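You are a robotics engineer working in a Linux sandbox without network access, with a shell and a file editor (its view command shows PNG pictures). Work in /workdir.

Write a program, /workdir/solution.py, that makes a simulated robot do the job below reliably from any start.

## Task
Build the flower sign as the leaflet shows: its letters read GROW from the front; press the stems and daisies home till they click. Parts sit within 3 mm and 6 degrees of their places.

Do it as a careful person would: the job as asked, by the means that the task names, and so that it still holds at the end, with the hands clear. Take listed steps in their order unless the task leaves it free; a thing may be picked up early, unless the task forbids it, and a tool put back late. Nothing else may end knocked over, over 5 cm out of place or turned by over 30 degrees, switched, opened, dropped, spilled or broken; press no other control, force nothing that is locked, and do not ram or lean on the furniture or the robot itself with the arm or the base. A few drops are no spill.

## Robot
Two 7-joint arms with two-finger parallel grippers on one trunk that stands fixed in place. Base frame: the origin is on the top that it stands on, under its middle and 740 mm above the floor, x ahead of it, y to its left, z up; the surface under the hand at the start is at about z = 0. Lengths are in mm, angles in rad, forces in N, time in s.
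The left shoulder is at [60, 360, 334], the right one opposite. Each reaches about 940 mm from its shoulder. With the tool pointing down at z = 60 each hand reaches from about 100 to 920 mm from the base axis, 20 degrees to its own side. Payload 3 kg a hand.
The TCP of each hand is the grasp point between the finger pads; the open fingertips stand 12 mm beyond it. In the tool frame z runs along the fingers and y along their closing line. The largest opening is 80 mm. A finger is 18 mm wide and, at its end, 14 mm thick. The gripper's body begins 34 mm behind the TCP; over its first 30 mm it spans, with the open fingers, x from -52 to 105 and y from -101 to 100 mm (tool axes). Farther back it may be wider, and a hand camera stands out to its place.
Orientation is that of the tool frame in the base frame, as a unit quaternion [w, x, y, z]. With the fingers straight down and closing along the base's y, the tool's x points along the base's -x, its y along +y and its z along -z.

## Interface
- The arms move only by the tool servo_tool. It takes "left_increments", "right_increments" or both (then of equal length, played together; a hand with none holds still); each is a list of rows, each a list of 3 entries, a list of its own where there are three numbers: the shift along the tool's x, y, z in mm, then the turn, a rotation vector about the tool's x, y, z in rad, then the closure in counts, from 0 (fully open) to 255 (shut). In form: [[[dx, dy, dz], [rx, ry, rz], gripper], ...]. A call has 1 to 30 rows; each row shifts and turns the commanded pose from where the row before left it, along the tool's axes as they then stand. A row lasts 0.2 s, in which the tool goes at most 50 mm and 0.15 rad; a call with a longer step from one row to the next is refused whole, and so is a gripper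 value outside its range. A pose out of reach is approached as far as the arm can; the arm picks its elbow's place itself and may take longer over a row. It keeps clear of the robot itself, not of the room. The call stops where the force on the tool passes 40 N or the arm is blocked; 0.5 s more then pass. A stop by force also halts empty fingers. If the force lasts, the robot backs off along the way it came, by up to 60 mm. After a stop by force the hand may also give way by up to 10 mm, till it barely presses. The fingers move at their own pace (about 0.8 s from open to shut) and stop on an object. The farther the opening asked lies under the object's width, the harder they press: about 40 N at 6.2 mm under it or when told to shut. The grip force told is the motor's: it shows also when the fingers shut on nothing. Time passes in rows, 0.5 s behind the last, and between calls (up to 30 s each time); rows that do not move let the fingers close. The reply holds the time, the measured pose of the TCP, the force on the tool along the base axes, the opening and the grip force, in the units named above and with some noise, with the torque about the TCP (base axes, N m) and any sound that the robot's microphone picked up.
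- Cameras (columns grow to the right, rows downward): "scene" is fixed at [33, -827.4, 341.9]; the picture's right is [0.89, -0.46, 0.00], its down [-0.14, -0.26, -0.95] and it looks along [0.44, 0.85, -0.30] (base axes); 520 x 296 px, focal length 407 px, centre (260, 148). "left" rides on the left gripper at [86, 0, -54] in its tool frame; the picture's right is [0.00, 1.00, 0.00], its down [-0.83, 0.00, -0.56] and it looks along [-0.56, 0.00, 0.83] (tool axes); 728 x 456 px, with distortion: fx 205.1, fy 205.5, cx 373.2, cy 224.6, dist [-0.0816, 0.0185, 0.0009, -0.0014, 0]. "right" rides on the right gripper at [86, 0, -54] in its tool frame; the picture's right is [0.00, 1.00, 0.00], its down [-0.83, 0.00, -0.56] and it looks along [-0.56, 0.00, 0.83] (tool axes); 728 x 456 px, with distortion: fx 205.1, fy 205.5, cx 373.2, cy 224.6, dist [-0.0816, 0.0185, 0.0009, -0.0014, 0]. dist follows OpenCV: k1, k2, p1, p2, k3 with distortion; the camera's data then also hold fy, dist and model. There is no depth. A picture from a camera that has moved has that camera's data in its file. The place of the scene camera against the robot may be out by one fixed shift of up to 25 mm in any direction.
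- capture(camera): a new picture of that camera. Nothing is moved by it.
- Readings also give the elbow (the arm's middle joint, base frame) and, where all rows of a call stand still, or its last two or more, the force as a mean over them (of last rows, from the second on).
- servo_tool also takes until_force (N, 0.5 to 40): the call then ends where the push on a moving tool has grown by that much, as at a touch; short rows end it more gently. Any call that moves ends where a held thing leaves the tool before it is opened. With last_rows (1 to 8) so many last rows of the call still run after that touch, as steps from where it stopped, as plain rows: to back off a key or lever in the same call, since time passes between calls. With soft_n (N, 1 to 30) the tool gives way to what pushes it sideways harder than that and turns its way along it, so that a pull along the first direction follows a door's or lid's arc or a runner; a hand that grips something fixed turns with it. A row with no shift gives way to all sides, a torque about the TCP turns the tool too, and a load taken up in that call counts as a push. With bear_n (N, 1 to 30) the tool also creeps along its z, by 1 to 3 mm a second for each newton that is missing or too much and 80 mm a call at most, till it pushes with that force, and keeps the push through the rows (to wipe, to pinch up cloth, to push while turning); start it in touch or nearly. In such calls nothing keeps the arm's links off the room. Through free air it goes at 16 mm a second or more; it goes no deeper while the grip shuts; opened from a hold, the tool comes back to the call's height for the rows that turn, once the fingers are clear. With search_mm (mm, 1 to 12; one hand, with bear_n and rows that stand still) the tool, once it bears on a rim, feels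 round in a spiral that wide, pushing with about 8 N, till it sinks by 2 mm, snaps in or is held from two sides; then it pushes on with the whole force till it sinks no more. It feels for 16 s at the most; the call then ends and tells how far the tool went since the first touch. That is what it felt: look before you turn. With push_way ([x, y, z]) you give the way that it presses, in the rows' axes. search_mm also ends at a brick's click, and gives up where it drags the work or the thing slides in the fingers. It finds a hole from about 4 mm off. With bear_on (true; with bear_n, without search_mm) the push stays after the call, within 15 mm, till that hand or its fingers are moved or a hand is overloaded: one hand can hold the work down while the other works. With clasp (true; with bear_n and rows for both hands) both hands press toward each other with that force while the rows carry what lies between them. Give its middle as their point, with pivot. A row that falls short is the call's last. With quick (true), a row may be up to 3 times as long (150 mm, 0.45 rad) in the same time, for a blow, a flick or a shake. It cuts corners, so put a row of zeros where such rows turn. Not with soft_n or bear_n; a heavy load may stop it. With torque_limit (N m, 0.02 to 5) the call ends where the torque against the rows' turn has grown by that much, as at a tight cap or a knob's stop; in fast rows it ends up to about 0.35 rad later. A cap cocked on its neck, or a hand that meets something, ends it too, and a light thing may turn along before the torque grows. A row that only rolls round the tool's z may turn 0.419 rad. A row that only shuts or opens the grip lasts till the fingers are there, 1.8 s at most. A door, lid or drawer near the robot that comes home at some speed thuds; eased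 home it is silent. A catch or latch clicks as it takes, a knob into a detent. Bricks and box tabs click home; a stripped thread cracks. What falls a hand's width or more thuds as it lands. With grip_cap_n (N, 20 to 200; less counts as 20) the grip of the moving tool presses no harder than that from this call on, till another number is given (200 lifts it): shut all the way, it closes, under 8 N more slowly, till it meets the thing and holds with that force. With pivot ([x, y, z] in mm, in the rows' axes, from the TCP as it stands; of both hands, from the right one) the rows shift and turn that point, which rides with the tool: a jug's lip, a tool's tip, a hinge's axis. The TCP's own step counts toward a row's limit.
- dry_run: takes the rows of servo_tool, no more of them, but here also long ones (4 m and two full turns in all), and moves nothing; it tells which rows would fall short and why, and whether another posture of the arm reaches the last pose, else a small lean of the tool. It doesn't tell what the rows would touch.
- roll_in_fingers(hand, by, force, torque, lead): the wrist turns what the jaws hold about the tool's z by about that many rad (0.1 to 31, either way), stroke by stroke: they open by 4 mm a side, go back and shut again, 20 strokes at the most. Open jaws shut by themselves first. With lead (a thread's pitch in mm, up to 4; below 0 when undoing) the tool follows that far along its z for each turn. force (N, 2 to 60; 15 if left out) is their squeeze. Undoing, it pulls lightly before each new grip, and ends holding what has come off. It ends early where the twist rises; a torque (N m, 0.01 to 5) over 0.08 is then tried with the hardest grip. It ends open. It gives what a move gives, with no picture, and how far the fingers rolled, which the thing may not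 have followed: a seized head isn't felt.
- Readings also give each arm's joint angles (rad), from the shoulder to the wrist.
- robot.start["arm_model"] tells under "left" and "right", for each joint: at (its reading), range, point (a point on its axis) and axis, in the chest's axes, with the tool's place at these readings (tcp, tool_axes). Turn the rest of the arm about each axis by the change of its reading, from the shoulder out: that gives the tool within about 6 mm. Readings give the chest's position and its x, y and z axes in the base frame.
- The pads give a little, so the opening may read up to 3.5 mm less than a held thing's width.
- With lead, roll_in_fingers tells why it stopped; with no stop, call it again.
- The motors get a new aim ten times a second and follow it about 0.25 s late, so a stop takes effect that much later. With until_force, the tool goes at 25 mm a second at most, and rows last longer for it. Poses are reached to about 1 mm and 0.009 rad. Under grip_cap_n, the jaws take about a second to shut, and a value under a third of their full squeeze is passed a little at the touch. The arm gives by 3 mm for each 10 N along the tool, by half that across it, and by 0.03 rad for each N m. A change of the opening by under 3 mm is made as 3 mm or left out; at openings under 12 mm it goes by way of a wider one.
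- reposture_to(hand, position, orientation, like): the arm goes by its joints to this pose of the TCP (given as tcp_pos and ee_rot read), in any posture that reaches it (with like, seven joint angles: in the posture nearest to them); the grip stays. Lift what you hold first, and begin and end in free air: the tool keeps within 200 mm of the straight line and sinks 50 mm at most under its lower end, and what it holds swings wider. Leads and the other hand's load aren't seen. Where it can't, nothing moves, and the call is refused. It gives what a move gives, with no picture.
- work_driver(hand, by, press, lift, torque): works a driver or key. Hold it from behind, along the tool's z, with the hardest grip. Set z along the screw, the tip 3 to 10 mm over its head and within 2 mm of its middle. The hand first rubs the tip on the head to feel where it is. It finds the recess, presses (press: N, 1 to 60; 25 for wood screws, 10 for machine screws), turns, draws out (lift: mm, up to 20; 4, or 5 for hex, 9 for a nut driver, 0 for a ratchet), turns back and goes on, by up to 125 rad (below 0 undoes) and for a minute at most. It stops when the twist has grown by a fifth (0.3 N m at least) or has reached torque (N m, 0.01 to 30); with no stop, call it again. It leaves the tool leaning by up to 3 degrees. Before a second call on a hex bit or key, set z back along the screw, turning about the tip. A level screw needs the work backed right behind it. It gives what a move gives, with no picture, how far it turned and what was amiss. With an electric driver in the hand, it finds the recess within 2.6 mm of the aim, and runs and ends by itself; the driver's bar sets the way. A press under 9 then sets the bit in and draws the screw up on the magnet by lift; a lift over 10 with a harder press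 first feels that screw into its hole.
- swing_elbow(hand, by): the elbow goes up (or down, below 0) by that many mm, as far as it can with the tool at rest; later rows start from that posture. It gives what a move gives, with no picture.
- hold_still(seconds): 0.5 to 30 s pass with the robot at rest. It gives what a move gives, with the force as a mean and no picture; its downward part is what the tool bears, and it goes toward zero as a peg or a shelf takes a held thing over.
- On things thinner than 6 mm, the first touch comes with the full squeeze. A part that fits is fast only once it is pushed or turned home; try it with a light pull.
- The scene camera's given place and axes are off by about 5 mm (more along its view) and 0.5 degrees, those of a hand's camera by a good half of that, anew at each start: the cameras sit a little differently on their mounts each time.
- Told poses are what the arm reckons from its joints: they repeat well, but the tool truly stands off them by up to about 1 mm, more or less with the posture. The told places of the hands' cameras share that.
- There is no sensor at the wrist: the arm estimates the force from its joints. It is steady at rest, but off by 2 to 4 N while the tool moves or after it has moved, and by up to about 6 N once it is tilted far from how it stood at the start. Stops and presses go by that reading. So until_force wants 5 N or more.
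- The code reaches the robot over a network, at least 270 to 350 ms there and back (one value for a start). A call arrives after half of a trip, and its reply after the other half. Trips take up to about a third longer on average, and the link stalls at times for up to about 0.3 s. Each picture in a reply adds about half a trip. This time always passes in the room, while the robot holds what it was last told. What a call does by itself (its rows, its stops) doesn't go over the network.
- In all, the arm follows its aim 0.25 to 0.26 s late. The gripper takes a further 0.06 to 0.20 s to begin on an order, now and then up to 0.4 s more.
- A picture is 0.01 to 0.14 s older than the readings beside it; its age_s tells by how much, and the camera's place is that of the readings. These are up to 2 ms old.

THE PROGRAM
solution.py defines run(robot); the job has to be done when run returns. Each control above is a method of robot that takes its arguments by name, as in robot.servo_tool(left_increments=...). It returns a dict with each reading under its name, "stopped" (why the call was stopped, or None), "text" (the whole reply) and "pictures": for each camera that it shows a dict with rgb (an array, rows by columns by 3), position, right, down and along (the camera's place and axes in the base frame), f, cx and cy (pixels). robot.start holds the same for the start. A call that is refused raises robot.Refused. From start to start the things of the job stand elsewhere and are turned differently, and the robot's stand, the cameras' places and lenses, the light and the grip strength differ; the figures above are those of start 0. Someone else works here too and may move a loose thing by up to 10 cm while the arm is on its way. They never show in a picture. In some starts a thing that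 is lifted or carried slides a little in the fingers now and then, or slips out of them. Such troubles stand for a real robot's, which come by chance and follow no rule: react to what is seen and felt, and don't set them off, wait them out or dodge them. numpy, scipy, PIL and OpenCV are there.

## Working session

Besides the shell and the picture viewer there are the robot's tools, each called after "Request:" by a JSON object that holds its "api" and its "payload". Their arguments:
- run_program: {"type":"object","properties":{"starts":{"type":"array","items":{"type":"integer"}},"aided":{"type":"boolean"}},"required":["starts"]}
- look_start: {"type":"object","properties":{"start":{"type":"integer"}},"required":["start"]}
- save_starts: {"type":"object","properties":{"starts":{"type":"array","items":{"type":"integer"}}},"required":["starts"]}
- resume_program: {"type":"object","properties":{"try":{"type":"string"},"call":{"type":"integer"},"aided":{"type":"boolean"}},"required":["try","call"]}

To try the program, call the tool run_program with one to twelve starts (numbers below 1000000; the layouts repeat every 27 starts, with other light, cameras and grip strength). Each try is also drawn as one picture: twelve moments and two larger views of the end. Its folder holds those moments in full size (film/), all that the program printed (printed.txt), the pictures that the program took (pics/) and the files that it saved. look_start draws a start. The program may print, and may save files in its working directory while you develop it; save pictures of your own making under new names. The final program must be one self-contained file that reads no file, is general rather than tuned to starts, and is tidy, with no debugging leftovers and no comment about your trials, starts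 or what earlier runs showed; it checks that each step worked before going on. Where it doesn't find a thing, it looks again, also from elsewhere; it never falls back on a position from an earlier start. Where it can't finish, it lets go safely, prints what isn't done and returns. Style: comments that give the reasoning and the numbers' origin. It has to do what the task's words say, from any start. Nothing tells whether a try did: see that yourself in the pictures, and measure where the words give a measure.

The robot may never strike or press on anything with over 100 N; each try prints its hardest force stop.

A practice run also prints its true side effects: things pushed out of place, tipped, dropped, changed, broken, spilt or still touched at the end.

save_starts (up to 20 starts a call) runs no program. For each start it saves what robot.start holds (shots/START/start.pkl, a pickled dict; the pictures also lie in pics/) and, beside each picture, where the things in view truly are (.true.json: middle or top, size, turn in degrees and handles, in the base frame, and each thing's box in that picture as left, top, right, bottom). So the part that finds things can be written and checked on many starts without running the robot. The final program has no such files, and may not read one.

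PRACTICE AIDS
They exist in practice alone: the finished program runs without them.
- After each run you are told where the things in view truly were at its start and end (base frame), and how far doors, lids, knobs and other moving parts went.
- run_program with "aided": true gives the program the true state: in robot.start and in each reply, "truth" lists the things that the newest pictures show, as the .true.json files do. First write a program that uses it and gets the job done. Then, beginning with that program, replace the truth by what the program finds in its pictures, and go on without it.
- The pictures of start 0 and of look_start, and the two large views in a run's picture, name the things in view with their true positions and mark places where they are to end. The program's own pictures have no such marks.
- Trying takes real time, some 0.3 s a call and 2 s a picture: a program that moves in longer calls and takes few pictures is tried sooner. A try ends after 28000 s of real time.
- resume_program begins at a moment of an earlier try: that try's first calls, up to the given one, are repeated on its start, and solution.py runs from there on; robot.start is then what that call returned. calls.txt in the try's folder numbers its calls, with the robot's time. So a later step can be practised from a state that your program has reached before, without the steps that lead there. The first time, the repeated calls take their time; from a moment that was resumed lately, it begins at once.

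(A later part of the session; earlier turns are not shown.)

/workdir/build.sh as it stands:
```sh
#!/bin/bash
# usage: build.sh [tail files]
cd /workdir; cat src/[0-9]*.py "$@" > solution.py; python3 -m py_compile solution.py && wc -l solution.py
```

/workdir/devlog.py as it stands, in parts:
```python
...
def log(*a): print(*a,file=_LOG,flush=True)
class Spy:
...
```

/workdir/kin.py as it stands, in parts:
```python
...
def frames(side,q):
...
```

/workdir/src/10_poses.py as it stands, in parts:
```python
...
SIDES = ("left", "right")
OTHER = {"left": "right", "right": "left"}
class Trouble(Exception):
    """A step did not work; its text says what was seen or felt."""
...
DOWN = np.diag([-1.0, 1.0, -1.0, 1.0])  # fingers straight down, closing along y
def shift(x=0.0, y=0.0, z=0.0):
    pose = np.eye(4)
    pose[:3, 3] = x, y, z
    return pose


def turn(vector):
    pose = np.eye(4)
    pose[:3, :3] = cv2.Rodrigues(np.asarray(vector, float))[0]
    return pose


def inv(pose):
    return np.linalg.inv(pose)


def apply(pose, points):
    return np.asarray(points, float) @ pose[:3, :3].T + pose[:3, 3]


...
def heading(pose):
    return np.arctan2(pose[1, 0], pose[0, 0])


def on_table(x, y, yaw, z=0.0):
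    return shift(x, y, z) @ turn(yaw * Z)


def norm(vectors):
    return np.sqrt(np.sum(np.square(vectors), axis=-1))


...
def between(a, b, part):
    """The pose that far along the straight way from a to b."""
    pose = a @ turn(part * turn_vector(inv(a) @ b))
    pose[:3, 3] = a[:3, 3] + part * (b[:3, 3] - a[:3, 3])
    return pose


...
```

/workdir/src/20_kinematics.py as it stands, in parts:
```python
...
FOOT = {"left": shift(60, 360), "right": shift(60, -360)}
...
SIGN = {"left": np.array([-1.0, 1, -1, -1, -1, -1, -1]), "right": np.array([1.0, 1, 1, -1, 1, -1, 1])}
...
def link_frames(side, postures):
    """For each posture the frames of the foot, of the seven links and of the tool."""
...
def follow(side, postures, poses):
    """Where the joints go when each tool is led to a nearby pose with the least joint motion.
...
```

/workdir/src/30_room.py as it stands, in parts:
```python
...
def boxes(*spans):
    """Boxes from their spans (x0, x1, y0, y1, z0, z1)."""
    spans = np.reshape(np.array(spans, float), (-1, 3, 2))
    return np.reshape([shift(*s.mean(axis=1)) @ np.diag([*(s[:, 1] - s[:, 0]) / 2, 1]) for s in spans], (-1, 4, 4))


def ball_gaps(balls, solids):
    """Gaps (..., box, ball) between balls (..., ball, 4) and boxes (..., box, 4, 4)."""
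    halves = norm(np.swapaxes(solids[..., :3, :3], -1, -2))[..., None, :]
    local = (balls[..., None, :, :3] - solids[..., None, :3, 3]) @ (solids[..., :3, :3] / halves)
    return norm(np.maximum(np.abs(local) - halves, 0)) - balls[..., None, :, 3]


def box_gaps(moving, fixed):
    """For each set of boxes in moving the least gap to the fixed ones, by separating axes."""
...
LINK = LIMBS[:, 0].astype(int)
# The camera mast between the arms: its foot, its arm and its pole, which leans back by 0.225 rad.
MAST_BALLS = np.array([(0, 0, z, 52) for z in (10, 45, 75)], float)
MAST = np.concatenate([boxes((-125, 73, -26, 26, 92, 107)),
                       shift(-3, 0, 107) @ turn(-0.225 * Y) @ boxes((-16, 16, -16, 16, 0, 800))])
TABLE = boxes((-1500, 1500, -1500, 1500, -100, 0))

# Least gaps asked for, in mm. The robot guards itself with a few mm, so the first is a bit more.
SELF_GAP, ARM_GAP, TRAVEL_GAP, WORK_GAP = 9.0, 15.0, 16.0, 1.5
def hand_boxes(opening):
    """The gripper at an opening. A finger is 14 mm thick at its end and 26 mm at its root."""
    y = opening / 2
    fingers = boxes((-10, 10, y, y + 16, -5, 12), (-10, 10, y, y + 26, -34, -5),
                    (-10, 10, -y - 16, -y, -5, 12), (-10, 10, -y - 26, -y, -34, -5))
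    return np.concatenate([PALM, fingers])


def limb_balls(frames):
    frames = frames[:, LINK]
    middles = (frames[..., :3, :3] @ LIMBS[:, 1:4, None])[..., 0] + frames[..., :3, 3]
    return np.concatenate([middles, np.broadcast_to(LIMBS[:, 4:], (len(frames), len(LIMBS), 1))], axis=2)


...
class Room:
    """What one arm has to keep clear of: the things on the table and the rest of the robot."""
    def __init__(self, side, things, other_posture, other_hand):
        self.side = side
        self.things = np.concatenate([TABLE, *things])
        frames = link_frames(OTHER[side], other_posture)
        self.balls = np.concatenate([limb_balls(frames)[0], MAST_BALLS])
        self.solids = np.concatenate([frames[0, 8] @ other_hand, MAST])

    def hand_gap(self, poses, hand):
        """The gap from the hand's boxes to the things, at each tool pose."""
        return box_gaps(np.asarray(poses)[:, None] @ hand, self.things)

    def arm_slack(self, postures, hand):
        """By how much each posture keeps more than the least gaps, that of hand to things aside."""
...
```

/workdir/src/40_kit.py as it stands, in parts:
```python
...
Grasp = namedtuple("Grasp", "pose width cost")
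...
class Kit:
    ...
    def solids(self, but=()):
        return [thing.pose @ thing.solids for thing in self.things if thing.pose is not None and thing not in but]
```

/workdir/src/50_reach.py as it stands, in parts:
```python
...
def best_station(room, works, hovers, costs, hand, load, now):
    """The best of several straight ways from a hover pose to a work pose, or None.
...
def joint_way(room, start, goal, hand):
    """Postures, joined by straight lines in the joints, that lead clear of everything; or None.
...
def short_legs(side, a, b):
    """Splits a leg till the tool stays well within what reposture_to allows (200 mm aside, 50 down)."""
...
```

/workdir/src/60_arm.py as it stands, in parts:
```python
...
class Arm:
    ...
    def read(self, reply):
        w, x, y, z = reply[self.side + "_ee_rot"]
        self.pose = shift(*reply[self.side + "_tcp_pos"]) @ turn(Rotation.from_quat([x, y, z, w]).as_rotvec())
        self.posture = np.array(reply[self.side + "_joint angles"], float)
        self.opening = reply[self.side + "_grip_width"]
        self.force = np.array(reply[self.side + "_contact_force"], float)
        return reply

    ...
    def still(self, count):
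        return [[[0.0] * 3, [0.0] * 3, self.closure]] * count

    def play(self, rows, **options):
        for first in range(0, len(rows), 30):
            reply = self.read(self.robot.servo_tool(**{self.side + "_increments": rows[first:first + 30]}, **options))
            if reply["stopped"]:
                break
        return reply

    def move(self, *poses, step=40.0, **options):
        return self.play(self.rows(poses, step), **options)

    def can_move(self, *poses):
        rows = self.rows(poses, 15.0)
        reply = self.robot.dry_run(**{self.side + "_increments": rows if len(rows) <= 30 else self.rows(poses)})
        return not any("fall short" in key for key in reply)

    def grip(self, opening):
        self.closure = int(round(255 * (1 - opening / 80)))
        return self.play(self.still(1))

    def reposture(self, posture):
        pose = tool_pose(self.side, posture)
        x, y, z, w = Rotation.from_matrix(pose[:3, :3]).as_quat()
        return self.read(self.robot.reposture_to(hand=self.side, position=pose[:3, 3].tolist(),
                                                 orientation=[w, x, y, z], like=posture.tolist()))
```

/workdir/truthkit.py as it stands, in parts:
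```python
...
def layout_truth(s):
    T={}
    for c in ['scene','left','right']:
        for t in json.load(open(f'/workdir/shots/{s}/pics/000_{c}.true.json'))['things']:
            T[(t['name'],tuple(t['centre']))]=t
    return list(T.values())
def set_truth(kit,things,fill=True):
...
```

```bash
cd /workdir; grep -v '^  #' $(ls -d runs/* | tail -1)/log.txt | cut -c1-330
```

```text
probe [165.   0.  15.] (-1, 0, 0) blocked idx 25 [100.   0.  15.] mastbox -5.0 35.4 mastballs -4.0 otherhand 40.0 balls 184.2 
probe [165.   0.  25.] (-1, 0, 0) blocked idx 25 [100.   0.  25.] mastbox -15.0 35.4 mastballs -4.0 otherhand 40.0 balls 184.6 
probe [165.   0.  60.] (-1, 0, 0) blocked idx 25 [100.   0.  60.] mastbox -1.0 35.4 mastballs 5.1 otherhand 40.0 balls 186.8 
probe [120.   0.  85.] (-1, 0, 0) blocked idx 23 [60.  0. 85.] mastbox -6.0 0.1 mastballs 1.9 otherhand 40.0 balls 171.7 row 25, 26, 27 (row 25: the arm would meet the robot's body; short by 5.0 mm and 0.0 rad; no clear posture reaches the last pose f
probe [110. -90.  25.] (0, 1, 0) blocked idx 25 [110. -25.  25.] mastbox -15.0 40.0 mastballs 6.7 otherhand 40.0 balls 210.1 
probe [215.   0.  25.] (-1, 0, 0) blocked idx 25 [150.   0.  25.] mastbox -24.0 36.4 mastballs -3.0 otherhand 40.0 balls 242.0 
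probe [215.   0.  60.] (-1, 0, 0) blocked idx 25 [150.   0.  60.] mastbox -13.0 36.4 mastballs 0.6 otherhand 40.0 balls 244.1 
probe [170.   0.  85.] (-1, 0, 0) blocked idx 23 [110.   0.  85.] mastbox -9.0 -1.6 mastballs -7.1 otherhand 40.0 balls 230.3 row 25, 26, 27 (row 25: the arm would meet the robot's body; short by 3.0 mm and 0.0 rad; no clear posture reaches the last pose f
probe [170.   0. 110.] (-1, 0, 0) blocked idx 25 [105.   0. 110.] mastbox -4.0 -0.9 mastballs 17.1 otherhand 40.0 balls 215.8 
probe [150.   0. 110.] (0, 0, -1) blocked idx 25 [150.   0.  45.] mastbox -12.0 36.4 mastballs -2.8 otherhand 40.0 balls 243.3 
probe [110.  -3. 125.] (0, 0, -1) blocked idx 25 [110.  -3.  60.] mastbox -13.0 -4.4 mastballs -21.8 otherhand 40.0 balls 213.9 
probe [173. -29. 125.] (0, 0, -1) blocked idx 25 [173. -29.  60.] mastbox -0.4 40.0 mastballs 23.2 otherhand 40.0 balls 236.7 
probe [ 120. -100.   25.] (0, 1, 0) blocked idx 23 [120. -40.  25.] mastbox -16.0 6.4 mastballs -30.5 otherhand 40.0 balls 275.9 row 25, 26, 27 (row 25: the arm would meet the robot's body; short by 3.0 mm and 0.0 rad; no clear posture reaches the last pose f
[[ -0.     1.     0.   399.5 ]
 [  0.71  -0.     0.71   0.4 ]
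 [  0.71   0.    -0.71 400.1 ]
 [  0.     0.     0.     1.  ]]
no station [399.79  78.29 322.42]
no station [399.79  78.29 322.42]
no station [399.62 -77.28 322.21]
```

```bash
cd /workdir; python3 - <<'EOF'
s=open('src/30_room.py').read()
a=s.index("# The camera mast between"); b=s.index("# Least gaps asked for")
s=s[:a]+'''# What never moves: the table, and the mast between the arms with its foot, its plate and its
# pole, which leans back by 0.225 rad.
FIXED = np.concatenate([boxes((-1500, 1500, -1500, 1500, -100, 0), (-125, 73, -26, 26, 92, 107)), column(48, 92),
                        shift(-3, 0, 107) @ turn(-0.225 * Y) @ column(16, 800)])

'''+s[b:]
s=s.replace('''def ball_gaps(''','''def column(radius, height):
    """Four boxes that together make an upright prism of eight sides."""
    side = radius * np.tan(np.pi / 8)
    return np.concatenate([turn(i * np.pi / 4 * Z) @ boxes((-radius, radius, -side, side, 0, height)) for i in range(4)])


def ball_gaps(''')
s=s.replace("np.concatenate([TABLE, *things])","np.concatenate([FIXED, *things])")
s=s.replace("np.concatenate([limb_balls(frames)[0], MAST_BALLS])","limb_balls(frames)[0]")
s=s.replace("np.concatenate([frames[0, 8] @ other_hand, MAST])","frames[0, 8] @ other_hand")
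open('src/30_room.py','w').write(s)
EOF
cat > src/80_job.py <<'EOF'
# --------------------------------------------------------------------------------------------
# The job.
# --------------------------------------------------------------------------------------------

NO_LOAD = boxes()
PLAY = 11.0  # how far each open finger stands off the part


def opening_for(grasp):
    return min(80.0, grasp.width + 2 * PLAY)


def raised(side, point):
    """An arm out of the way: nearly upright, its shoulder's narrow side toward the point."""
    way = inv(FOOT[side])[:2, 3] + point[:2]
    return np.array([np.arctan2(way[1], way[0]) * SIGN[side][0], -0.25, 0, 0.7, 0, 1.6, 0])


class Builder:
    def __init__(self, robot):
        self.robot = robot
        self.kit = Kit()
        self.arms = {side: Arm(robot, side) for side in SIDES}

    # ---- getting about ----

    def room(self, side, but=(), clear_of=None):
        """The room of one arm, with the other as it stands or raised clear of a point."""
        other = self.arms[OTHER[side]]
        held = [arm.part for arm in self.arms.values()]
        posture = other.posture if clear_of is None else raised(other.side, clear_of)
        return Room(side, self.kit.solids(but=[*but, *held]), posture, other.boxes())

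    def travel(self, arm, posture):
        way = joint_way(self.room(arm.side), arm.posture, posture, arm.boxes())
        if way is None:
            raise Trouble(f"no clear way for the {arm.side} arm")
        for a, b in zip(way, way[1:]):
            for stop in short_legs(arm.side, a, b):
                try:
                    reply = arm.reposture(stop)
                except self.robot.Refused as refusal:
                    raise Trouble(f"the {arm.side} arm's move was refused: {refusal}")
                if reply["stopped"]:
                    raise Trouble(f"the {arm.side} arm was stopped on its way: {reply['stopped']}")

    def go_to(self, arm, station):
        """Raises the other arm if it is at all in the way, and goes to the station's hover pose."""
        other = self.arms[OTHER[arm.side]]
        clear = raised(other.side, station.work[:3, 3])
        down, _ = follow(arm.side, [station.posture], station.work[None])
        slack = self.room(arm.side).arm_slack(np.array([station.posture, down[0]]), arm.boxes())
        best = self.room(arm.side, clear_of=station.work[:3, 3]).arm_slack(np.array([station.posture, down[0]]), arm.boxes())
        if np.abs(other.posture - clear)[1:].max() > 0.3 or np.any(slack < best - 1):
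            self.travel(other, clear)
        self.travel(arm, station.posture)

    # ---- planning ----

    def station(self, side, part, pose, grasp):
        """The best way for one arm to take or leave the part at a pose with this grasp, or None."""
        room = self.room(side, but=[part], clear_of=pose[:3, 3])
        hand, load = hand_boxes(opening_for(grasp)), inv(grasp.pose) @ part.solids
        works = pose @ part.spins @ grasp.pose
        gap = np.min([room.hand_gap(shift(z=up) @ works, hand) for up in (0, 20, 45)], axis=0)
        works, gap = works[gap > WORK_GAP], gap[gap > WORK_GAP]
        lift = np.full(len(works), np.nan)
        for up in np.arange(45, 200, 25) + part.entry - 10:
            waiting = np.nonzero(np.isnan(lift))[0]
            if len(waiting):
                raised_works = shift(z=up) @ works[waiting]
                free = room.hand_gap(raised_works, np.concatenate([hand, load])) > TRAVEL_GAP + 2
                free &= box_gaps(raised_works[:, None] @ hand, pose @ part.solids) > TRAVEL_GAP + 2
                lift[waiting[free]] = up
        works, gap, lift = (values[~np.isnan(lift)] for values in (works, gap, lift))
        hovers = works.copy()
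        hovers[:, 2, 3] += lift
        lean = np.arccos(np.clip(-works[:, 2, 2], -1, 1))
        costs = grasp.cost + 0.5 * np.maximum(0, 1 - gap / 8) + 0.8 * lean
        return best_station(room, works, hovers, costs, hand, load, self.arms[side].posture)

    def seat(self, part):
        return self.kit.plinth.pose @ part.seat

    def direct_plan(self, part, start, goal):
        """The arm, grasp and first station that best carry the part from one pose to another."""
        best, least = None, np.inf
        for side, grasp in itertools.product(SIDES, part.grasps):
            take = self.station(side, part, start, grasp)
            leave = take and take.cost < least and self.station(side, part, goal, grasp)
            if leave and take.cost + leave.cost < least:
                best, least = (self.arms[side], grasp, take), take.cost + leave.cost
        return best

    # ---- handling ----

    def pick(self, part, arm, grasp, station):
        arm.grip(opening_for(grasp))
        self.go_to(arm, station)
        before = part.pose
        self.look_at(arm, part)
        work = part.pose @ inv(before) @ station.work
        if not arm.can_move(work, station.hover):
            raise Trouble("out of reach")
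        arm.move(shift(z=25) @ work)
        reply = arm.move(work, step=10, until_force=10)
        if reply["stopped"]:
            arm.move(station.hover)
            raise Trouble("touch on the way down")
        arm.grip(0)
        part.pose = work @ inv(grasp.pose)
        arm.part, arm.hold = part, inv(arm.pose) @ part.pose
        arm.hold[1, 3] = inv(grasp.pose)[1, 3]
        up = shift(z=station.hover[2, 3] - arm.pose[2, 3]) @ arm.pose
        arm.move(between(arm.pose, up, 0.15), between(arm.pose, up, 0.3), up, step=25)
        self.look_in_hand(arm)

    def place(self, arm):
        part = arm.part
        grasp = Grasp(inv(arm.hold), arm.opening + 1, 0.0)
        station = self.station(arm.side, part, self.seat(part), grasp)
        if station is None:
            raise Trouble("no station")
        spin = inv(self.seat(part)) @ station.work @ arm.hold
        self.go_to(arm, station)
        self.look_in_hand(arm)
        work = self.seat(part) @ spin @ inv(arm.hold)
        if not arm.can_move(work, station.hover):
            raise Trouble("out of reach")
        over = shift(z=part.entry + 4) @ work
        arm.move(over, step=25)
        arm.move(over)
        log('over err', (inv(over) @ arm.pose)[:3, 3], 'work z', work[2, 3])
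        reply = arm.move(shift(z=-part.entry - 8) @ arm.pose, step=4, until_force=8)
        left = arm.pose[2, 3] - work[2, 3]
        log('LEFT', part.name, left, 'of', part.entry)
        way = (-arm.pose[2, :3]).tolist()
        if left > max(part.entry - 12, 3):
            arm.play(arm.still(2), bear_n=12, search_mm=5, push_way=way)
            log('LEFT after search', arm.pose[2, 3] - work[2, 3])
        if part.kind in ('stem', 'daisy'):
            arm.play(arm.still(5), bear_n=25, push_way=way)
            log('LEFT after press', arm.pose[2, 3] - work[2, 3])
        arm.grip(opening_for(grasp))
        part.pose, arm.part = self.seat(part), None
        arm.move(shift(z=station.hover[2, 3] - arm.pose[2, 3]) @ arm.pose, step=25)
        self.look_at(arm, part)


EOF
cat > e3.py <<'EOF'
exec(open('/workdir/truthkit.py').read())
NAMES={'G':'gee letter','R':'ar letter','O':'oh letter','W':'double-u letter','long stem':'long stem','short stem':'short stem'}
def tname(part): return NAMES.get(part.name) or {'pot':'little pot','daisy':'daisy head'}[part.kind]
def centre(part): return part.solids[0,:3,3]
def true_of(b,part,pose):
    c=apply(pose,centre(part)); L=[t for t in b.robot.truth if t['name']==tname(part)]
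    return (min(L,key=lambda t:norm(t['centre']-c)) if L else None),c
def look_at(b,arm,part):
    b.robot.capture(camera=arm.side); t,c=true_of(b,part,part.pose)
    if t is None: log('NOT SEEN',part.name); return
    d=np.array(t['centre'])-c; log('TRUE',part.name,d,t['yaw'],t['tilt'],'believed yaw %.1f'%np.degrees(heading(part.pose)))
    if norm(d[:2])>1.5: part.pose=shift(d[0],d[1])@part.pose
def look_in_hand(b,arm):
    b.robot.capture(camera=arm.side); t,c=true_of(b,arm.part,arm.pose@arm.hold)
    if t is None: log('NOT SEEN'); return
    log('HELD',arm.part.name,np.array(t['centre'])-c,t['yaw'],t['tilt'],'believed yaw %.1f'%np.degrees(heading(arm.pose@arm.hold)))
    for t in b.robot.truth:
        if t['name']=='sign plinth':
            d=np.array(t['centre'][:2])-b.kit.plinth.pose[:2,3]
            if norm(d)>1.2 or abs(t['yaw']-np.degrees(heading(b.kit.plinth.pose)))>0.8: log('PLINTH MOVED',d,t['yaw']); b.kit.plinth.pose=on_table(*t['centre'][:2],np.radians(t['yaw']))
Builder.look_at=look_at; Builder.look_in_hand=look_in_hand
def which_layout(robot):
    p=[t for t in robot.start['truth']]
    best=max(range(27),key=lambda s:sum(any(t['name']==u['name'] and t['centre']==u['centre'] for u in layout_truth(s)) for t in p))
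    return best
def run(robot):
    robot=Spy(robot); b=Builder(robot); set_truth(b.kit,layout_truth(which_layout(robot)))
    for part in b.kit.parts:
        if part.pose is None: continue
        log('=====',part.name,'real %.0f'%(time.time()-robot.t0))
        try:
            t=time.process_time(); plan=b.direct_plan(part,part.pose,b.seat(part)); log('plan %.1f s'%(time.process_time()-t),plan and (plan[0].side,np.degrees(np.arcsin(plan[1].pose[2,0])),plan[2].cost))
            if plan is None: continue
            b.pick(part,*plan); b.place(plan[0])
        except Trouble as e:
            log('TROUBLE',e); break
    log('real',time.time()-robot.t0,'cpu',time.process_time())
EOF
./build.sh devlog.py e3.py
```

```text
775 solution.py
```

Request:
{"api": "run_program", "payload": {"starts": [0], "aided": true}}

```text
start 0: the program ran to its end; ended at 320 s after 189 calls; force stops 0; side effects: fs daisy0 is still touched; picture: runs/015_start0/film.png
truly, at the start (base frame, mm): sign plinth middle [200.0, 52.0, 14.0], turned -94.0 degrees; gee letter middle [383.0, 225.0, 53.0], turned 92.0 degrees; ar letter middle [313.0, 224.0, 53.0], turned -88.0 degrees; oh letter middle [310.0, 319.0, 53.0], turned -88.0 degrees; double-u letter middle [380.0, 318.0, 53.0], turned -88.0 degrees; little pot middle [517.0, -256.0, 14.0], turned 56.0 degrees; little pot middle [390.0, -140.0, 14.0], turned -157.0 degrees; long stem middle [360.0, -305.0, 75.0], turned -90.0 degrees; daisy head middle [317.0, -392.0, 9.0], turned 162.0 degrees; short stem middle [360.0, -225.0, 57.0], turned -90.0 degrees; daisy head middle [237.0, -282.0, 9.0], turned -95.0 degrees; leaflet middle [557.0, 9.0, 133.0], turned -91.0 degrees; flower holder middle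 [320.0, -265.0, 14.0], turned -90.0 degrees; letter holder middle [347.0, 273.0, 11.0], turned -88.0 degrees; pencil middle [600.0, -500.0, 4.0], turned -50.0 degrees
truly, at the end (base frame, mm): sign plinth middle [200.0, 52.0, 14.0], turned -94.0 degrees; gee letter middle [208.0, 160.0, 60.0], turned -94.0 degrees; ar letter middle [203.0, 92.0, 60.0], turned -94.0 degrees; oh letter middle [198.0, 25.0, 60.0], turned -95.0 degrees; double-u letter middle [192.0, -51.0, 60.0], turned -95.0 degrees; little pot middle [213.0, 227.0, 42.0], turned -139.0 degrees; little pot middle [188.0, -123.0, 42.0], turned -79.0 degrees; long stem middle [213.0, 226.0, 80.0], turned 71.0 degrees; daisy head middle [318.0, -392.0, 52.0], turned 162.0 degrees; short stem middle [187.0, -123.0, 62.0], turned -88.0 degrees; daisy head middle [237.0, -282.0, 9.0], turned -95.0 degrees; flower holder middle [320.0, -265.0, 14.0], turned -90.0 degrees; pencil middle [600.0, -500.0, 4.0], turned -50.0 degrees
```

```bash
cd /workdir; cat > sl.sh <<'EOF'
#!/bin/bash
# short log
sed -e 's/ q \[[^]]*\]//' -e "s/\"[a-z]* joints allow[^]]*\],\? \?//" -e "s/{}//" -e "s/'[a-z]*_increments': //" -e "s/stopped in row \([0-9]*\) ([a-z]* hand): the force on the tool changed by as much[^'\"]*/touch \1/" -e 's/  */ /g' "$1" | cut -c1-${2:-200}
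EOF
chmod +x sl.sh; ./sl.sh $(ls -d runs/* | tail -1)/log.txt | grep -v 'repos\|pic0\|dry . {.every'
```

```text
===== G real 0
plan 0.4 s ('right', np.float64(0.0), np.float64(0.25308705775471285))
 #1 1.8 servo {1} [ 473.2 -210.3 328. ] F [0. 0. 0.1] w 40.0 0.2 
TRUE G [0. 0. 0.] 92.0 2 believed yaw 92.0
 #7 10.3 servo {1} [382.7 225.1 112. ] F [-1.5 2.5 1.4] w 40.0 0.0 
 #8 12.1 servo {3, 'until_force': 10} [383.6 225. 87.1] F [0.3 1.3 1.4] w 40.0 0.0 
 #9 13.5 servo {1} [383.6 224.9 87.2] F [0.3 1.3 1.5] w 17.5 39.8 
 #10 15.1 servo {4} [383.8 224.7 132.4] F [ 0.1 -0.2 0.7] w 17.5 39.8 
HELD G [-0.89 0.18 -0.2 ] 92.0 2 believed yaw 92.0
HELD G [-0.05 0.17 0.2 ] -94.0 2 believed yaw -94.1
 #17 24.8 servo {2} [206.8 159.6 109. ] F [-1.1 2. -0.4] w 17.5 40.0 
 #18 25.8 servo {1} [208.2 160.1 109.6] F [-1. 1.1 -1.9] w 17.5 39.8 
over err [ 0.29 0.54 -0.4 ] work z 94.19896776376603
 #19 27.9 servo {5, 'until_force': 8} [207.9 160.6 94.1] F [ 0.4 4.3 -1. ] w 17.5 40.4 {'stopped': "touch 5's line, as far along as t", }
LEFT G -0.09896776376604066 of 11.0
 #20 29.3 servo {1} [208.3 159.4 93.7] F [ 0. 2.1 -0.3] w 40.5 0.0 
 #21 30.5 servo {2} [208. 159.7 140.3] F [ 1.2 1.1 -0.9] w 40.5 0.2 
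TRUE G [0.47 1.26 0. ] -94.0 2 believed yaw -94.0
===== R real 47
plan 0.4 s ('right', np.float64(0.0), np.float64(0.22989462845538464))
 #23 32.5 servo {1} [207.7 159.9 140.1] F [ 1.4 1. -0.7] w 40.5 0.2 
TRUE R [0. 0. 0.] -88.0 0 believed yaw -88.0
 #28 37.2 servo {1} [312.1 223.5 112.3] F [ 0.8 1.9 -1.5] w 40.5 0.1 
 #29 39.1 servo {3, 'until_force': 10} [313.6 224.4 85.9] F [ 1. 1.8 -0.7] w 40.5 0.1 
 #30 40.3 servo {1} [313.6 224.4 86.1] F [ 1.1 1.7 -0.6] w 17.5 40.3 
 #31 41.9 servo {4} [313.7 223.8 133.2] F [-0.5 0.3 0.7] w 17.5 39.6 
HELD R [ 0.29 0.58 -0.1 ] -88.0 1 believed yaw -88.0
HELD R [-0.53 1.22 -0.2 ] -94.0 1 believed yaw -93.9
 #36 47.7 servo {5} [202.9 93.9 108.4] F [-2.5 1. -0.7] w 17.5 40.4 
 #37 48.8 servo {1} [203.6 92.7 107.8] F [-1.6 0.6 -1.4] w 17.5 39.9 
over err [-0.03 0.75 0.3 ] work z 93.1
 #38 50.8 servo {5, 'until_force': 8} [203.3 92.5 93.2] F [-0.1 2.5 1. ] w 17.5 39.8 {'stopped': "touch 5's line, as far along as t", }
LEFT R 0.10000000000000853 of 11.0
 #39 52.3 servo {1} [203.2 92.5 93.1] F [0. 2.9 0.4] w 40.5 0.1 
 #40 54.1 servo {5} [203.4 92.2 213.8] F [0.3 2. 0.2] w 40.5 0.0 
TRUE R [0.17 0.6 0. ] -94.0 0 believed yaw -94.0
===== O real 79
plan 0.3 s ('right', np.float64(0.0), np.float64(0.4516261179802087))
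 #42 55.9 servo {1} [203.6 92.4 213.7] F [0.6 1.9 0.9] w 40.5 0.1 
TRUE O [0. 0. 0.] -88.0 2 believed yaw -88.0
 #46 62.4 servo {1} [310.2 318.8 112.5] F [-0.8 -0.3 1.2] w 40.5 0.0 
 #47 64.3 servo {3, 'until_force': 10} [309.5 318.6 86.4] F [-0.5 0.9 -0.2] w 40.5 0.0 
 #48 65.8 servo {1} [309.6 318.6 86.4] F [-0.3 1. -0.3] w 17.8 39.4 
 #49 67.4 servo {4} [309.6 318.9 133. ] F [-1. 1.2 -1. ] w 17.8 40.3 
HELD O [0.05 0.7 0.4 ] -88.0 2 believed yaw 92.0
HELD O [-0.3 -0.17 -0.5 ] -94.0 2 believed yaw 86.2
 #54 73.4 servo {5} [197.7 23.8 108.1] F [ 0.8 -0.4 -0.9] w 17.8 39.6 
 #55 74.4 servo {1} [197.5 23.6 108.1] F [ 0.7 -0.8 -0.7] w 17.8 39.6 
over err [0.12 0.15 0.3 ] work z 93.40029370320363
 #56 75.8 servo {5, 'until_force': 8} [198. 23.8 103.6] F [-0.4 -0.3 2.9] w 17.8 40.0 {'stopped': "touch 3's line, as far along as t", }
LEFT O 10.199706296796364 of 11.0
 #57 94.5 servo {2, 'bear_n': 12, 'search_mm': 5, 'push_way': [-0.009553411483076805, 0.010224807897699884, 0.9999020880228674]} [194.7 27.7 91.8] F [ 4.2 -5.7 8.1] w 17.8 40.3 {'the right tool went s
LEFT after search -1.6002937032036328
 #58 96.1 servo {1} [194.8 27.6 91.9] F [1.2 1.2 0. ] w 40.8 0.1 
 #59 97.9 servo {5} [193.3 28.2 212. ] F [0.6 0.6 0.6] w 40.8 0.0 
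TRUE O [-0.05 1.93 0. ] -95.0 2 believed yaw -94.0
===== W real 161
plan 0.6 s ('left', np.float64(0.0), np.float64(0.5897136570144865))
 #61 100.5 servo {1} [ 353.7 237.2 1025.1] F [-2.2 0.3 2.5] w 40.0 0.0 
TRUE W [0. 0. 0.] -88.0 0 believed yaw -88.0
 #68 113.7 servo {2} [380.1 318.8 91.7] F [-1. -1.3 1.6] w 40.0 0.0 
 #69 115.9 servo {3, 'until_force': 10} [380.8 317.6 65.8] F [-1.8 -1.3 1.1] w 40.0 0.0 
 #70 117.1 servo {1} [380.8 317.8 65.9] F [-0.5 -1.7 1.9] w 17.8 40.3 
 #71 118.8 servo {4} [380.2 317.8 136.7] F [-0.1 -1. 0.3] w 17.8 39.7 
HELD W [ 0.85 -0.06 0.2 ] -88.0 0 believed yaw -88.0
HELD W [ 0.98 -0.46 -0.1 ] -94.0 0 believed yaw -93.9
 #76 124.5 servo {5} [193.5 -51.2 87.3] F [-1.7 0.7 0. ] w 17.8 40.2 
 #77 125.5 servo {1} [193.8 -51. 88.5] F [-1.5 0.7 0.9] w 17.8 39.8 
over err [ 0.04 1. -0.6 ] work z 72.90003794909637
 #78 127.1 servo {5, 'until_force': 8} [193.1 -51.7 82.6] F [-1.5 -0.2 1.1] w 17.8 39.9 {'stopped': "touch 4's line, as far along as th", }
LEFT W 9.699962050903622 of 11.0
 #79 131.0 servo {2, 'bear_n': 12, 'search_mm': 5, 'push_way': [0.007121353057081062, 0.001138216261089372, 0.9999739950590611]} [191.5 -50.7 72.5] F [-2.1 -2.5 2.6] w 17.8 39.8 {'stopped': 'stopped i
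LEFT after search -0.40003794909637236
 #80 132.4 servo {1} [191.5 -50.7 72.4] F [-2.1 -2.1 2.5] w 40.8 0.1 
 #81 134.3 servo {5} [191.1 -50.8 194. ] F [-1.5 0.5 1. ] w 40.8 0.1 
TRUE W [-0.82 -0.25 0. ] -94.0 0 believed yaw -94.0
===== long stem real 213
plan 0.7 s ('right', np.float64(14.999999999999998), np.float64(0.541598694503016))
 #83 136.6 servo {1} [ 196.1 -71.6 1024.9] F [ 1.8 -0.6 0.7] w 29.8 0.1 
TRUE long stem [0. 0. 0.5] -90.0 0 believed yaw -90.0
 #90 149.5 servo {2} [ 360.8 -305. 146.2] F [ 0.4 -0.6 0.4] w 29.8 0.0 
 #91 151.3 servo {3, 'until_force': 10} [ 360.1 -305.6 120.9] F [-0.1 1.4 1.2] w 29.8 0.1 
 #92 152.7 servo {1} [ 360.1 -305.5 121. ] F [-0.2 1.2 0.5] w 7.2 40.0 
 #93 154.6 servo {5} [ 359.4 -305.7 196.1] F [ 0.8 1.5 -0.2] w 7.2 40.0 
HELD long stem [ 0.09 -0.13 -0.6 ] -90.0 0 believed yaw 30.0
HELD long stem [-0.44 0.13 -0. ] 71.0 0 believed yaw -168.9
 #100 163.6 servo {3} [211.5 226.2 145.4] F [-1. 0.1 -0.2] w 7.2 40.5 
 #101 164.7 servo {1} [213.3 226.2 145.3] F [-1.4 0. 0.1] w 7.2 40.2 
over err [ 0.89 0.22 -0.07] work z 125.99740174165584
 #102 166.8 servo {6, 'until_force': 8} [212.6 226.9 127.4] F [-0.9 1.5 1. ] w 7.2 39.8 {'stopped': "touch 6's line, as far along as t", }
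LEFT long stem 1.4025982583441703 of 15.0
 #103 168.7 servo {5, 'bear_n': 25, 'push_way': [-0.26071810450788957, -0.0014629905365296549, 0.9654138644335409]} [213. 228.1 126.2] F [-2.1 -6.8 25.5] w 7.2 39.8 {'heard': 'snap'}
LEFT after press 0.20259825834416745
 #104 171.3 servo {1} [212.8 227. 125.9] F [-0.3 1. -1.6] w 30.2 0.1 
 #105 173.0 servo {4} [213. 226. 188.] F [ 0. 0.5 -0.5] w 30.2 0.1 
TRUE long stem [0.79 0.43 0.5 ] 71.0 0 believed yaw -94.0
===== short stem real 252
plan 0.4 s ('left', np.float64(0.0), np.float64(0.2357079553979646))
 #107 175.0 servo {1} [ 299.6 149.8 1025. ] F [-2.2 0.5 0.5] w 29.8 0.0 
TRUE short stem [0. 0. 0.] -90.0 0 believed yaw -90.0
 #114 186.2 servo {2} [ 360.6 -224.4 110.4] F [-0.8 -1.2 1.3] w 29.8 0.0 
 #115 187.9 servo {3, 'until_force': 10} [ 359.2 -225. 85.8] F [-1.1 0. 1.9] w 29.8 0.0 
 #116 189.3 servo {1} [ 359.3 -225.1 86.2] F [-2.3 0. 2.7] w 7.2 40.2 
 #117 191.2 servo {5} [ 359.1 -224.9 160.9] F [-2.1 1.3 -0.4] w 7.2 40.3 
HELD short stem [1.02 0.28 0.3 ] -90.0 0 believed yaw -60.0
HELD short stem [ 1.08 -0.66 -0.3 ] -109.0 0 believed yaw -79.1
 #122 195.8 servo {2} [ 188.2 -122.2 109.6] F [-1.4 -0.5 0.5] w 7.2 40.0 
 #123 196.8 servo {1} [ 188. -122. 109.6] F [-2. 0.6 0.9] w 7.2 40.5 
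over err [0.25 0.03 0.6 ] work z 91.19647228516034
 #124 198.2 servo {6, 'until_force': 8} [ 188.1 -122.6 105.8] F [-1.3 1.1 1.1] w 7.2 40.2 {'stopped': "touch 3's line, as far along as th", }
LEFT short stem 14.603527714839657 of 15.0
 #125 216.5 servo {2, 'bear_n': 12, 'search_mm': 5, 'push_way': [0.002262271624478965, 0.005903489733843292, 0.999980015268335]} [ 185.2 -119. 90.5] F [ 0. 2.2 12.4] w 7.0 39.8 {'the left tool went si
LEFT after search -0.6964722851603398
 #126 218.3 servo {5, 'bear_n': 25, 'push_way': [0.002262271624478965, 0.005903489733843292, 0.999980015268335]} [ 185.7 -122.1 89.2] F [-0.9 3. 25. ] w 7.0 40.0 {'heard': 'snap'}
LEFT after press -1.996472285160337
 #127 220.2 servo {1} [ 185.7 -122.1 89.1] F [-1. 1.2 1.2] w 30.0 0.0 
 #128 221.6 servo {3} [ 184.7 -118.8 131.2] F [-0.4 -0.2 1. ] w 30.0 0.1 
TRUE short stem [-1.79 -0.43 0. ] -88.0 0 believed yaw -94.0
===== pot for the long stem real 313
plan 0.2 s ('right', np.float64(45.0), np.float64(0.7861027939800829))
 #130 224.5 servo {1} [ 350.7 -229.5 1025. ] F [0.8 1.2 0.5] w 57.2 0.0 
TRUE pot for the long stem [0. 0. 0.] 56.0 0 believed yaw 56.0
 #138 238.5 servo {4} [ 514.3 -258.9 53.7] F [-0.4 1.4 0.3] w 57.2 0.1 
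 #139 240.3 servo {3, 'until_force': 10} [ 514.2 -259.6 28.2] F [-1. 0.3 1.1] w 57.2 0.0 
 #140 241.7 servo {1} [ 514.2 -259.8 28.2] F [-0.8 0.6 0.7] w 32.8 39.9 
 #141 243.9 servo {7} [ 514. -259.4 180.8] F [ 0.1 -0.2 0.8] w 32.8 40.0 
HELD pot for the long stem [ 0.28 -0.42 0.41] 56.0 0 believed yaw -123.9
HELD pot for the long stem [ 0.04 -0.51 0.2 ] -139.0 0 believed yaw 40.9
 #147 251.7 servo {2} [215.6 229.5 178.8] F [2. 1.2 1.6] w 32.8 39.7 
 #148 252.8 servo {1} [216. 229.5 177.8] F [1.7 1.3 0.4] w 32.8 39.4 
over err [-0.33 -0.15 0.24] work z 56.200320303679646
 #149 259.6 servo {30, 'until_force': 8} [216.3 229.8 58.9] F [ 2.2 -0.2 0.3] w 32.8 40.0 
 #150 261.0 servo {2, 'until_force': 8} [216.4 230.1 56.3] F [2.3 0.5 1.5] w 32.8 39.8 {'stopped': "touch 2's line, as far along as t", }
LEFT pot for the long stem 0.09967969632035079 of 118.0
 #151 262.2 servo {1} [216.4 230.1 56.2] F [2. 0.8 0.6] w 55.8 0.1 
 #152 264.5 servo {7} [215.9 229.5 208.8] F [0.5 1.9 0.9] w 55.8 0.0 
TRUE pot for the long stem [0.79 0.43 0. ] -139.0 0 believed yaw -94.0
===== pot for the short stem real 357
plan 0.3 s ('left', np.float64(45.0), np.float64(0.9310754132459379))
 #154 266.7 servo {1} [ 248.4 103.2 1024.9] F [-2.5 -0.6 2.4] w 57.0 0.1 
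TRUE pot for the short stem [0. 0. 0.] -157.0 0 believed yaw -157.0
 #161 276.8 servo {3} [ 386.4 -142.2 52.6] F [-2.1 1. 0.2] w 57.0 0.0 
 #162 278.6 servo {3, 'until_force': 10} [ 386.5 -140.8 28.5] F [-0.5 1.8 0.4] w 57.0 0.0 
 #163 280.7 servo {1} [ 386.6 -140.7 28.5] F [-0.5 1.9 0.3] w 32.8 40.5 
 #164 282.7 servo {6} [ 386.4 -141. 145.4] F [-1.3 1.6 0.7] w 32.8 39.3 
HELD pot for the short stem [ 0.43 -0.23 0.1 ] -157.0 0 believed yaw -157.0
HELD pot for the short stem [ 0.62 -0.51 -0.31] -79.0 0 believed yaw -79.3
 #169 287.7 servo {2} [ 188.6 -125.6 142.5] F [-1.8 1. 0.6] w 32.8 39.8 
 #170 288.7 servo {1} [ 188.1 -126.6 144.1] F [-1. 1.3 0.5] w 32.8 39.6 
over err [-0.01 -0.36 -0.85] work z 56.50236638502351
 #171 294.4 servo {23, 'until_force': 8} [ 187.9 -126. 56.8] F [-3.7 1.9 1.3] w 32.8 39.8 {'stopped': "touch 23's line, as far along as t", }
LEFT pot for the short stem 0.29763361497649043 of 83.0
 #172 295.9 servo {1} [ 188.8 -126.5 56.7] F [-1.3 0.6 -1.4] w 55.8 0.0 
 #173 297.7 servo {5} [ 189.3 -126. 175. ] F [-1.5 0.1 2.3] w 55.8 0.1 
TRUE pot for the short stem [ 0.21 -0.43 0. ] -79.0 0 believed yaw -94.0
===== white daisy real 394
plan 0.3 s ('right', np.float64(0.0), np.float64(0.6282669051448134))
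 #175 299.6 servo {1} [ 324.9 -182.5 1024.7] F [ 0.1 -1.1 0.5] w 67.8 0.0 
TRUE white daisy [0. 0. 0.5] 162.0 0 believed yaw 162.0
 #183 312.0 servo {1} [ 317.4 -391.4 39.2] F [-0.6 1. 0.1] w 67.8 0.1 
 #184 313.8 servo {3, 'until_force': 10} [ 317.6 -391.7 14.6] F [-1. 0.2 0.5] w 67.8 0.1 
 #185 315.7 servo {1} [ 317.6 -391.7 14.8] F [-1.1 0.2 0.5] w 44.5 40.1 
 #186 317.5 servo {4} [ 317.7 -392.4 58.7] F [-0.8 1.2 1.5] w 44.5 40.0 
HELD white daisy [ 0.32 0.46 -0.4 ] 162.0 0 believed yaw 108.5
TROUBLE the right arm's move was refused: it found no way there; nothing moved
real 412.35359740257263 cpu 5.954289549
```

View /workdir/runs/015_start0/film.png

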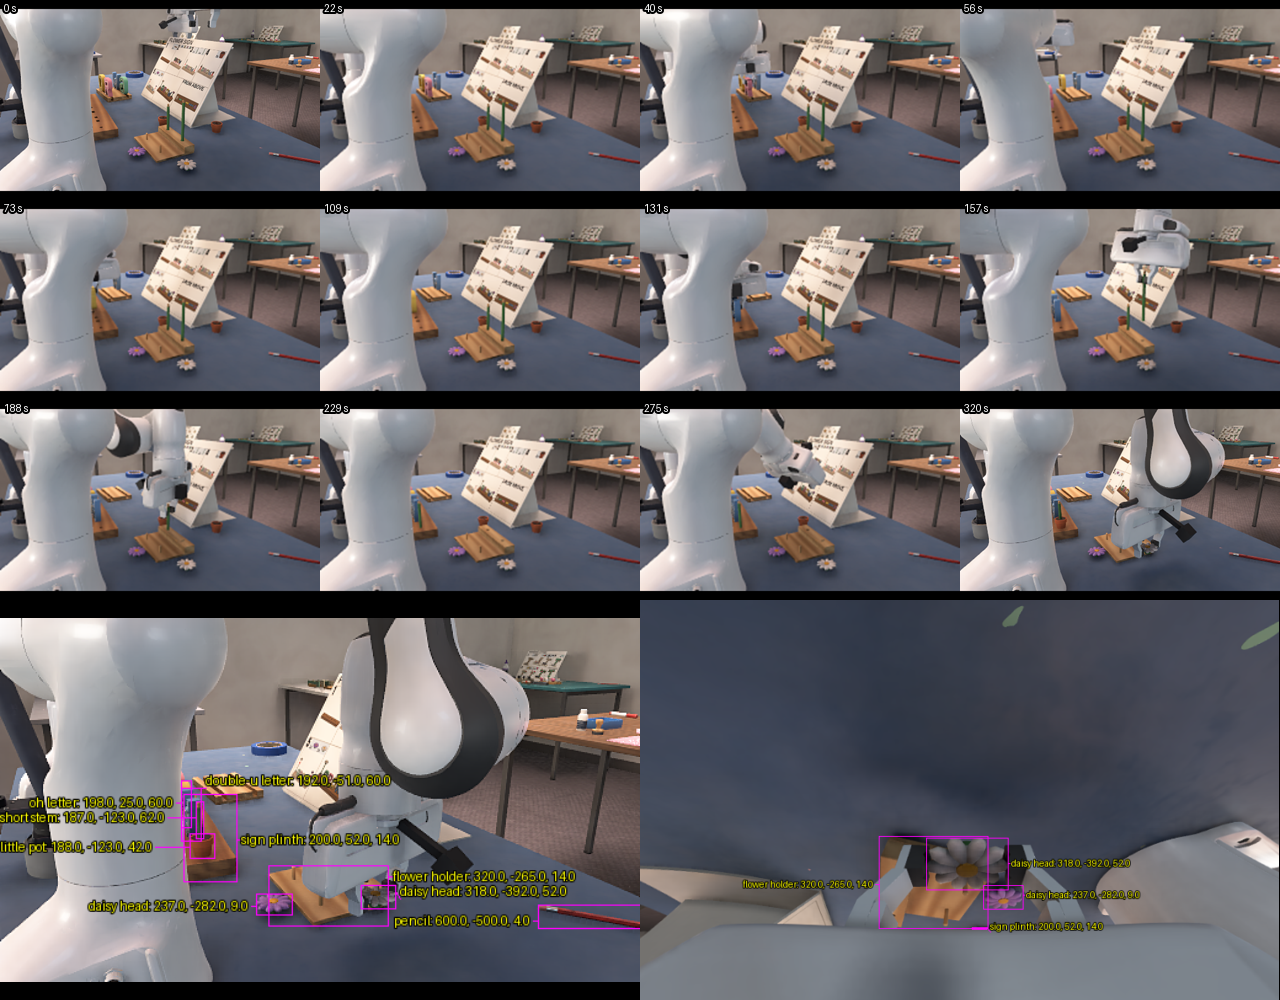

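```bash
cd /workdir; grep '#57\|#79\|#125\|#18[0-9]' runs/015_start0/log.txt | cut -c1-700; tail -3 runs/015_start0/calls.txt | cut -c1-600
```

```text
  #57 94.5 servo {'right_increments': 2, 'bear_n': 12, 'search_mm': 5, 'push_way': [-0.009553411483076805, 0.010224807897699884, 0.9999020880228674]} [194.7  27.7  91.8] F [ 4.2 -5.7  8.1] w 17.8 40.3 q [ 0.98  0.14  0.24  2.68 -0.16  0.35 -0.13]  {"right joints allow a turn about the tool's z of": [2.269, -4.189], 'the right tool went since the first touch': [-3.0, 3.5, -1.3]}
  #79 131.0 servo {'left_increments': 2, 'bear_n': 12, 'search_mm': 5, 'push_way': [0.007121353057081062, 0.001138216261089372, 0.9999739950590611]} [191.5 -50.7  72.5] F [-2.1 -2.5  2.6] w 17.8 39.8 q [ 1.46  0.23 -0.17  2.62  0.12  0.28 -0.47]  {'stopped': 'stopped in row 2 (left hand): it sank and bears again, or is held from two sides; the commanded pose is now the measured one', "left joints allow a turn about the tool's z of": [4.014, -3.142], 'the left tool went since the first touch': [-1.4, 0.8, -9.9]}
  #125 216.5 servo {'left_increments': 2, 'bear_n': 12, 'search_mm': 5, 'push_way': [0.002262271624478965, 0.005903489733843292, 0.999980015268335]} [ 185.2 -119.    90.5] F [ 0.   2.2 12.4] w 7.0 39.8 q [ 1.06  0.31  0.23  2.41 -0.15  0.44  0.07]  {"left joints allow a turn about the tool's z of": [4.363, -2.618], 'the left tool went since the first touch': [-2.3, 3.8, -1.7]}
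  #180 310.2 repos {'hand': 'right'} [ 316.  -392.3   58.6] F [0.2 0.8 0.6] w 67.8 0.0 q [ 0.35  0.3  -0.68  2.68 -2.41 -0.29  0.24] dq 0.04 
  #181 pic032 right
  #182 dry r {'every row is in reach': ''}
  #183 312.0 servo {'right_increments': 1} [ 317.4 -391.4   39.2] F [-0.6  1.   0.1] w 67.8 0.1 q [ 0.21  0.35 -0.54  2.68 -2.31 -0.24  0.14]  {"right joints allow a turn about the tool's z of": [2.443, -4.363]}
  #184 313.8 servo {'right_increments': 3, 'until_force': 10} [ 317.6 -391.7   14.6] F [-1.   0.2  0.5] w 67.8 0.1 q [-0.07  0.39 -0.29  2.68 -2.25 -0.14  0.03]  {"right joints allow a turn about the tool's z of": [2.618, -4.363]}
  #185 315.7 servo {'right_increments': 1} [ 317.6 -391.7   14.8] F [-1.1  0.2  0.5] w 44.5 40.1 q [-0.08  0.39 -0.28  2.68 -2.25 -0.14  0.03]  {"right joints allow a turn about the tool's z of": [2.618, -4.363]}
  #186 317.5 servo {'right_increments': 4} [ 317.7 -392.4   58.7] F [-0.8  1.2  1.5] w 44.5 40.0 q [ 0.39  0.32 -0.71  2.67 -2.38 -0.31  0.21]  {"right joints allow a turn about the tool's z of": [2.443, -4.363]}
  #187 pic033 right
  #188 319.9 repos {'hand': 'left'} [ 300.3  149.6 1024. ] F [-2.6  1.3  1.9] w 55.8 0.0 q [ 0.77 -0.26 -0.02  0.71 -0.03  1.59  0.01] dq 0.05 
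  #189 reposture_to {'hand': 'right'} REFUSED it found no way there; nothing moved
186 317.5 s servo_tool
187 317.8 s capture
188 319.9 s reposture_to
```

```bash
cd /workdir; sed -n '1,/^def run/p' e3.py | head -n -1 > e3lib.py; cat > e4.py <<'EOF'
def run(robot):
    robot=Spy(robot); b=Builder(robot); set_truth(b.kit,layout_truth(0)); k=b.kit
    for p in k.parts[:8]: p.pose=b.seat(p)
    R=b.arms['right']; R.closure=255; part=k.daisies[0]; R.part=part; R.hold=inv(part.grasps[0].pose)
    st=b.station('right',part,b.seat(part),part.grasps[0])
    way=joint_way(b.room('right'),R.posture,st.posture,R.boxes()); log(way)
    legs=[w for a,c in zip(way,way[1:]) for w in short_legs('right',a,c)]; log(np.array(legs))
    line=np.linspace(R.posture,legs[0],12); log(link_frames('right',line)[:,8][:,:3,3].T, b.room('right').arm_slack(line,R.boxes()))
    def tryleg(q,depth=0):
        try: R.reposture(q)
        except robot.Refused:
            if depth>3: raise
            tryleg((R.posture+q)/2,depth+1); tryleg(q,depth+1)
    for q in legs: tryleg(q)
    b.place(R)
    part=k.daisies[1]; plan=b.direct_plan(part,part.pose,b.seat(part)); b.pick(part,*plan); b.place(plan[0])
    A=plan[0]
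    for pose in (k.plinth.pose@shift(175,-120,190)@turn(np.pi/2*Z)@turn(-0.2*Y)@DOWN,k.plinth.pose@shift(0,200,200)@turn(-np.pi/2*Z)@turn(-0.3*Y)@DOWN):
        st=best_station(b.room(A.side),pose[None],pose[None],np.zeros(1),A.boxes(),NO_LOAD,A.posture)
        if st: b.travel(A,st.posture); robot.capture(camera=A.side)
EOF
./build.sh devlog.py e3lib.py e4.py
```

```text
783 solution.py
```

Request:
{"api": "resume_program", "payload": {"try": "runs/015_start0", "call": 188, "aided": true}}

```text
start 0: the program crashed; ended at 381 s after 42 calls; force stops 0; side effects: none; picture: runs/016_start0/film.png
truly, at the start (base frame, mm): sign plinth middle [200.0, 52.0, 14.0], turned -94.0 degrees; gee letter middle [383.0, 225.0, 53.0], turned 92.0 degrees; ar letter middle [313.0, 224.0, 53.0], turned -88.0 degrees; oh letter middle [310.0, 319.0, 53.0], turned -88.0 degrees; double-u letter middle [380.0, 318.0, 53.0], turned -88.0 degrees; little pot middle [517.0, -256.0, 14.0], turned 56.0 degrees; little pot middle [390.0, -140.0, 14.0], turned -157.0 degrees; long stem middle [360.0, -305.0, 75.0], turned -90.0 degrees; daisy head middle [317.0, -392.0, 9.0], turned 162.0 degrees; short stem middle [360.0, -225.0, 57.0], turned -90.0 degrees; daisy head middle [237.0, -282.0, 9.0], turned -95.0 degrees; leaflet middle [557.0, 9.0, 133.0], turned -91.0 degrees; flower holder middle [320.0, -265.0, 14.0], turned -90.0 degrees; letter holder middle [347.0, 273.0, 11.0], turned -88.0 degrees; pencil middle [600.0, -500.0, 4.0], turned -50.0 degrees
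truly, at the end (base frame, mm): sign plinth middle [200.0, 52.0, 14.0], turned -94.0 degrees; oh letter middle [198.0, 25.0, 60.0], turned -94.0 degrees; double-u letter middle [193.0, -51.0, 60.0], turned -94.0 degrees; little pot middle [188.0, -124.0, 42.0], turned -79.0 degrees; short stem middle [188.0, -123.0, 62.0], turned -88.0 degrees; daisy head middle [188.0, -123.0, 111.0], turned -57.0 degrees; flower holder middle [320.0, -265.0, 14.0], turned -90.0 degrees; leaflet middle [557.0, 9.0, 133.0], turned -91.0 degrees; letter holder middle [347.0, 273.0, 11.0], turned -88.0 degrees
Traceback (most recent call last):
  File "solution.py", line 604, in travel
    reply = arm.reposture(stop)
  File "solution.py", line 560, in reposture
    return self.read(self.robot.reposture_to(hand=self.side, position=pose[:3, 3].tolist(),
                     ~~~~~~~~~~~~~~~~~~~~~~~^^^^^^^^^^^^^^^^^^^^^^^^^^^^^^^^^^^^^^^^^^^^^^^
  File "solution.py", line 725, in g
    try: d=f(**kw)
           ~^^^^^^
Refused: it found no way there; nothing moved

During handling of the above exception, another exception occurred:

Traceback (most recent call last):
  File "solution.py", line 783, in run
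    if st: b.travel(A,st.posture); robot.capture(camera=A.side)
           ~~~~~~~~^^^^^^^^^^^^^^
  File "solution.py", line 606, in travel
    raise Trouble(f"the {arm.side} arm's move was refused: {refusal}")
<run_path>.Trouble: the left arm's move was refused: it found no way there; nothing moved
```

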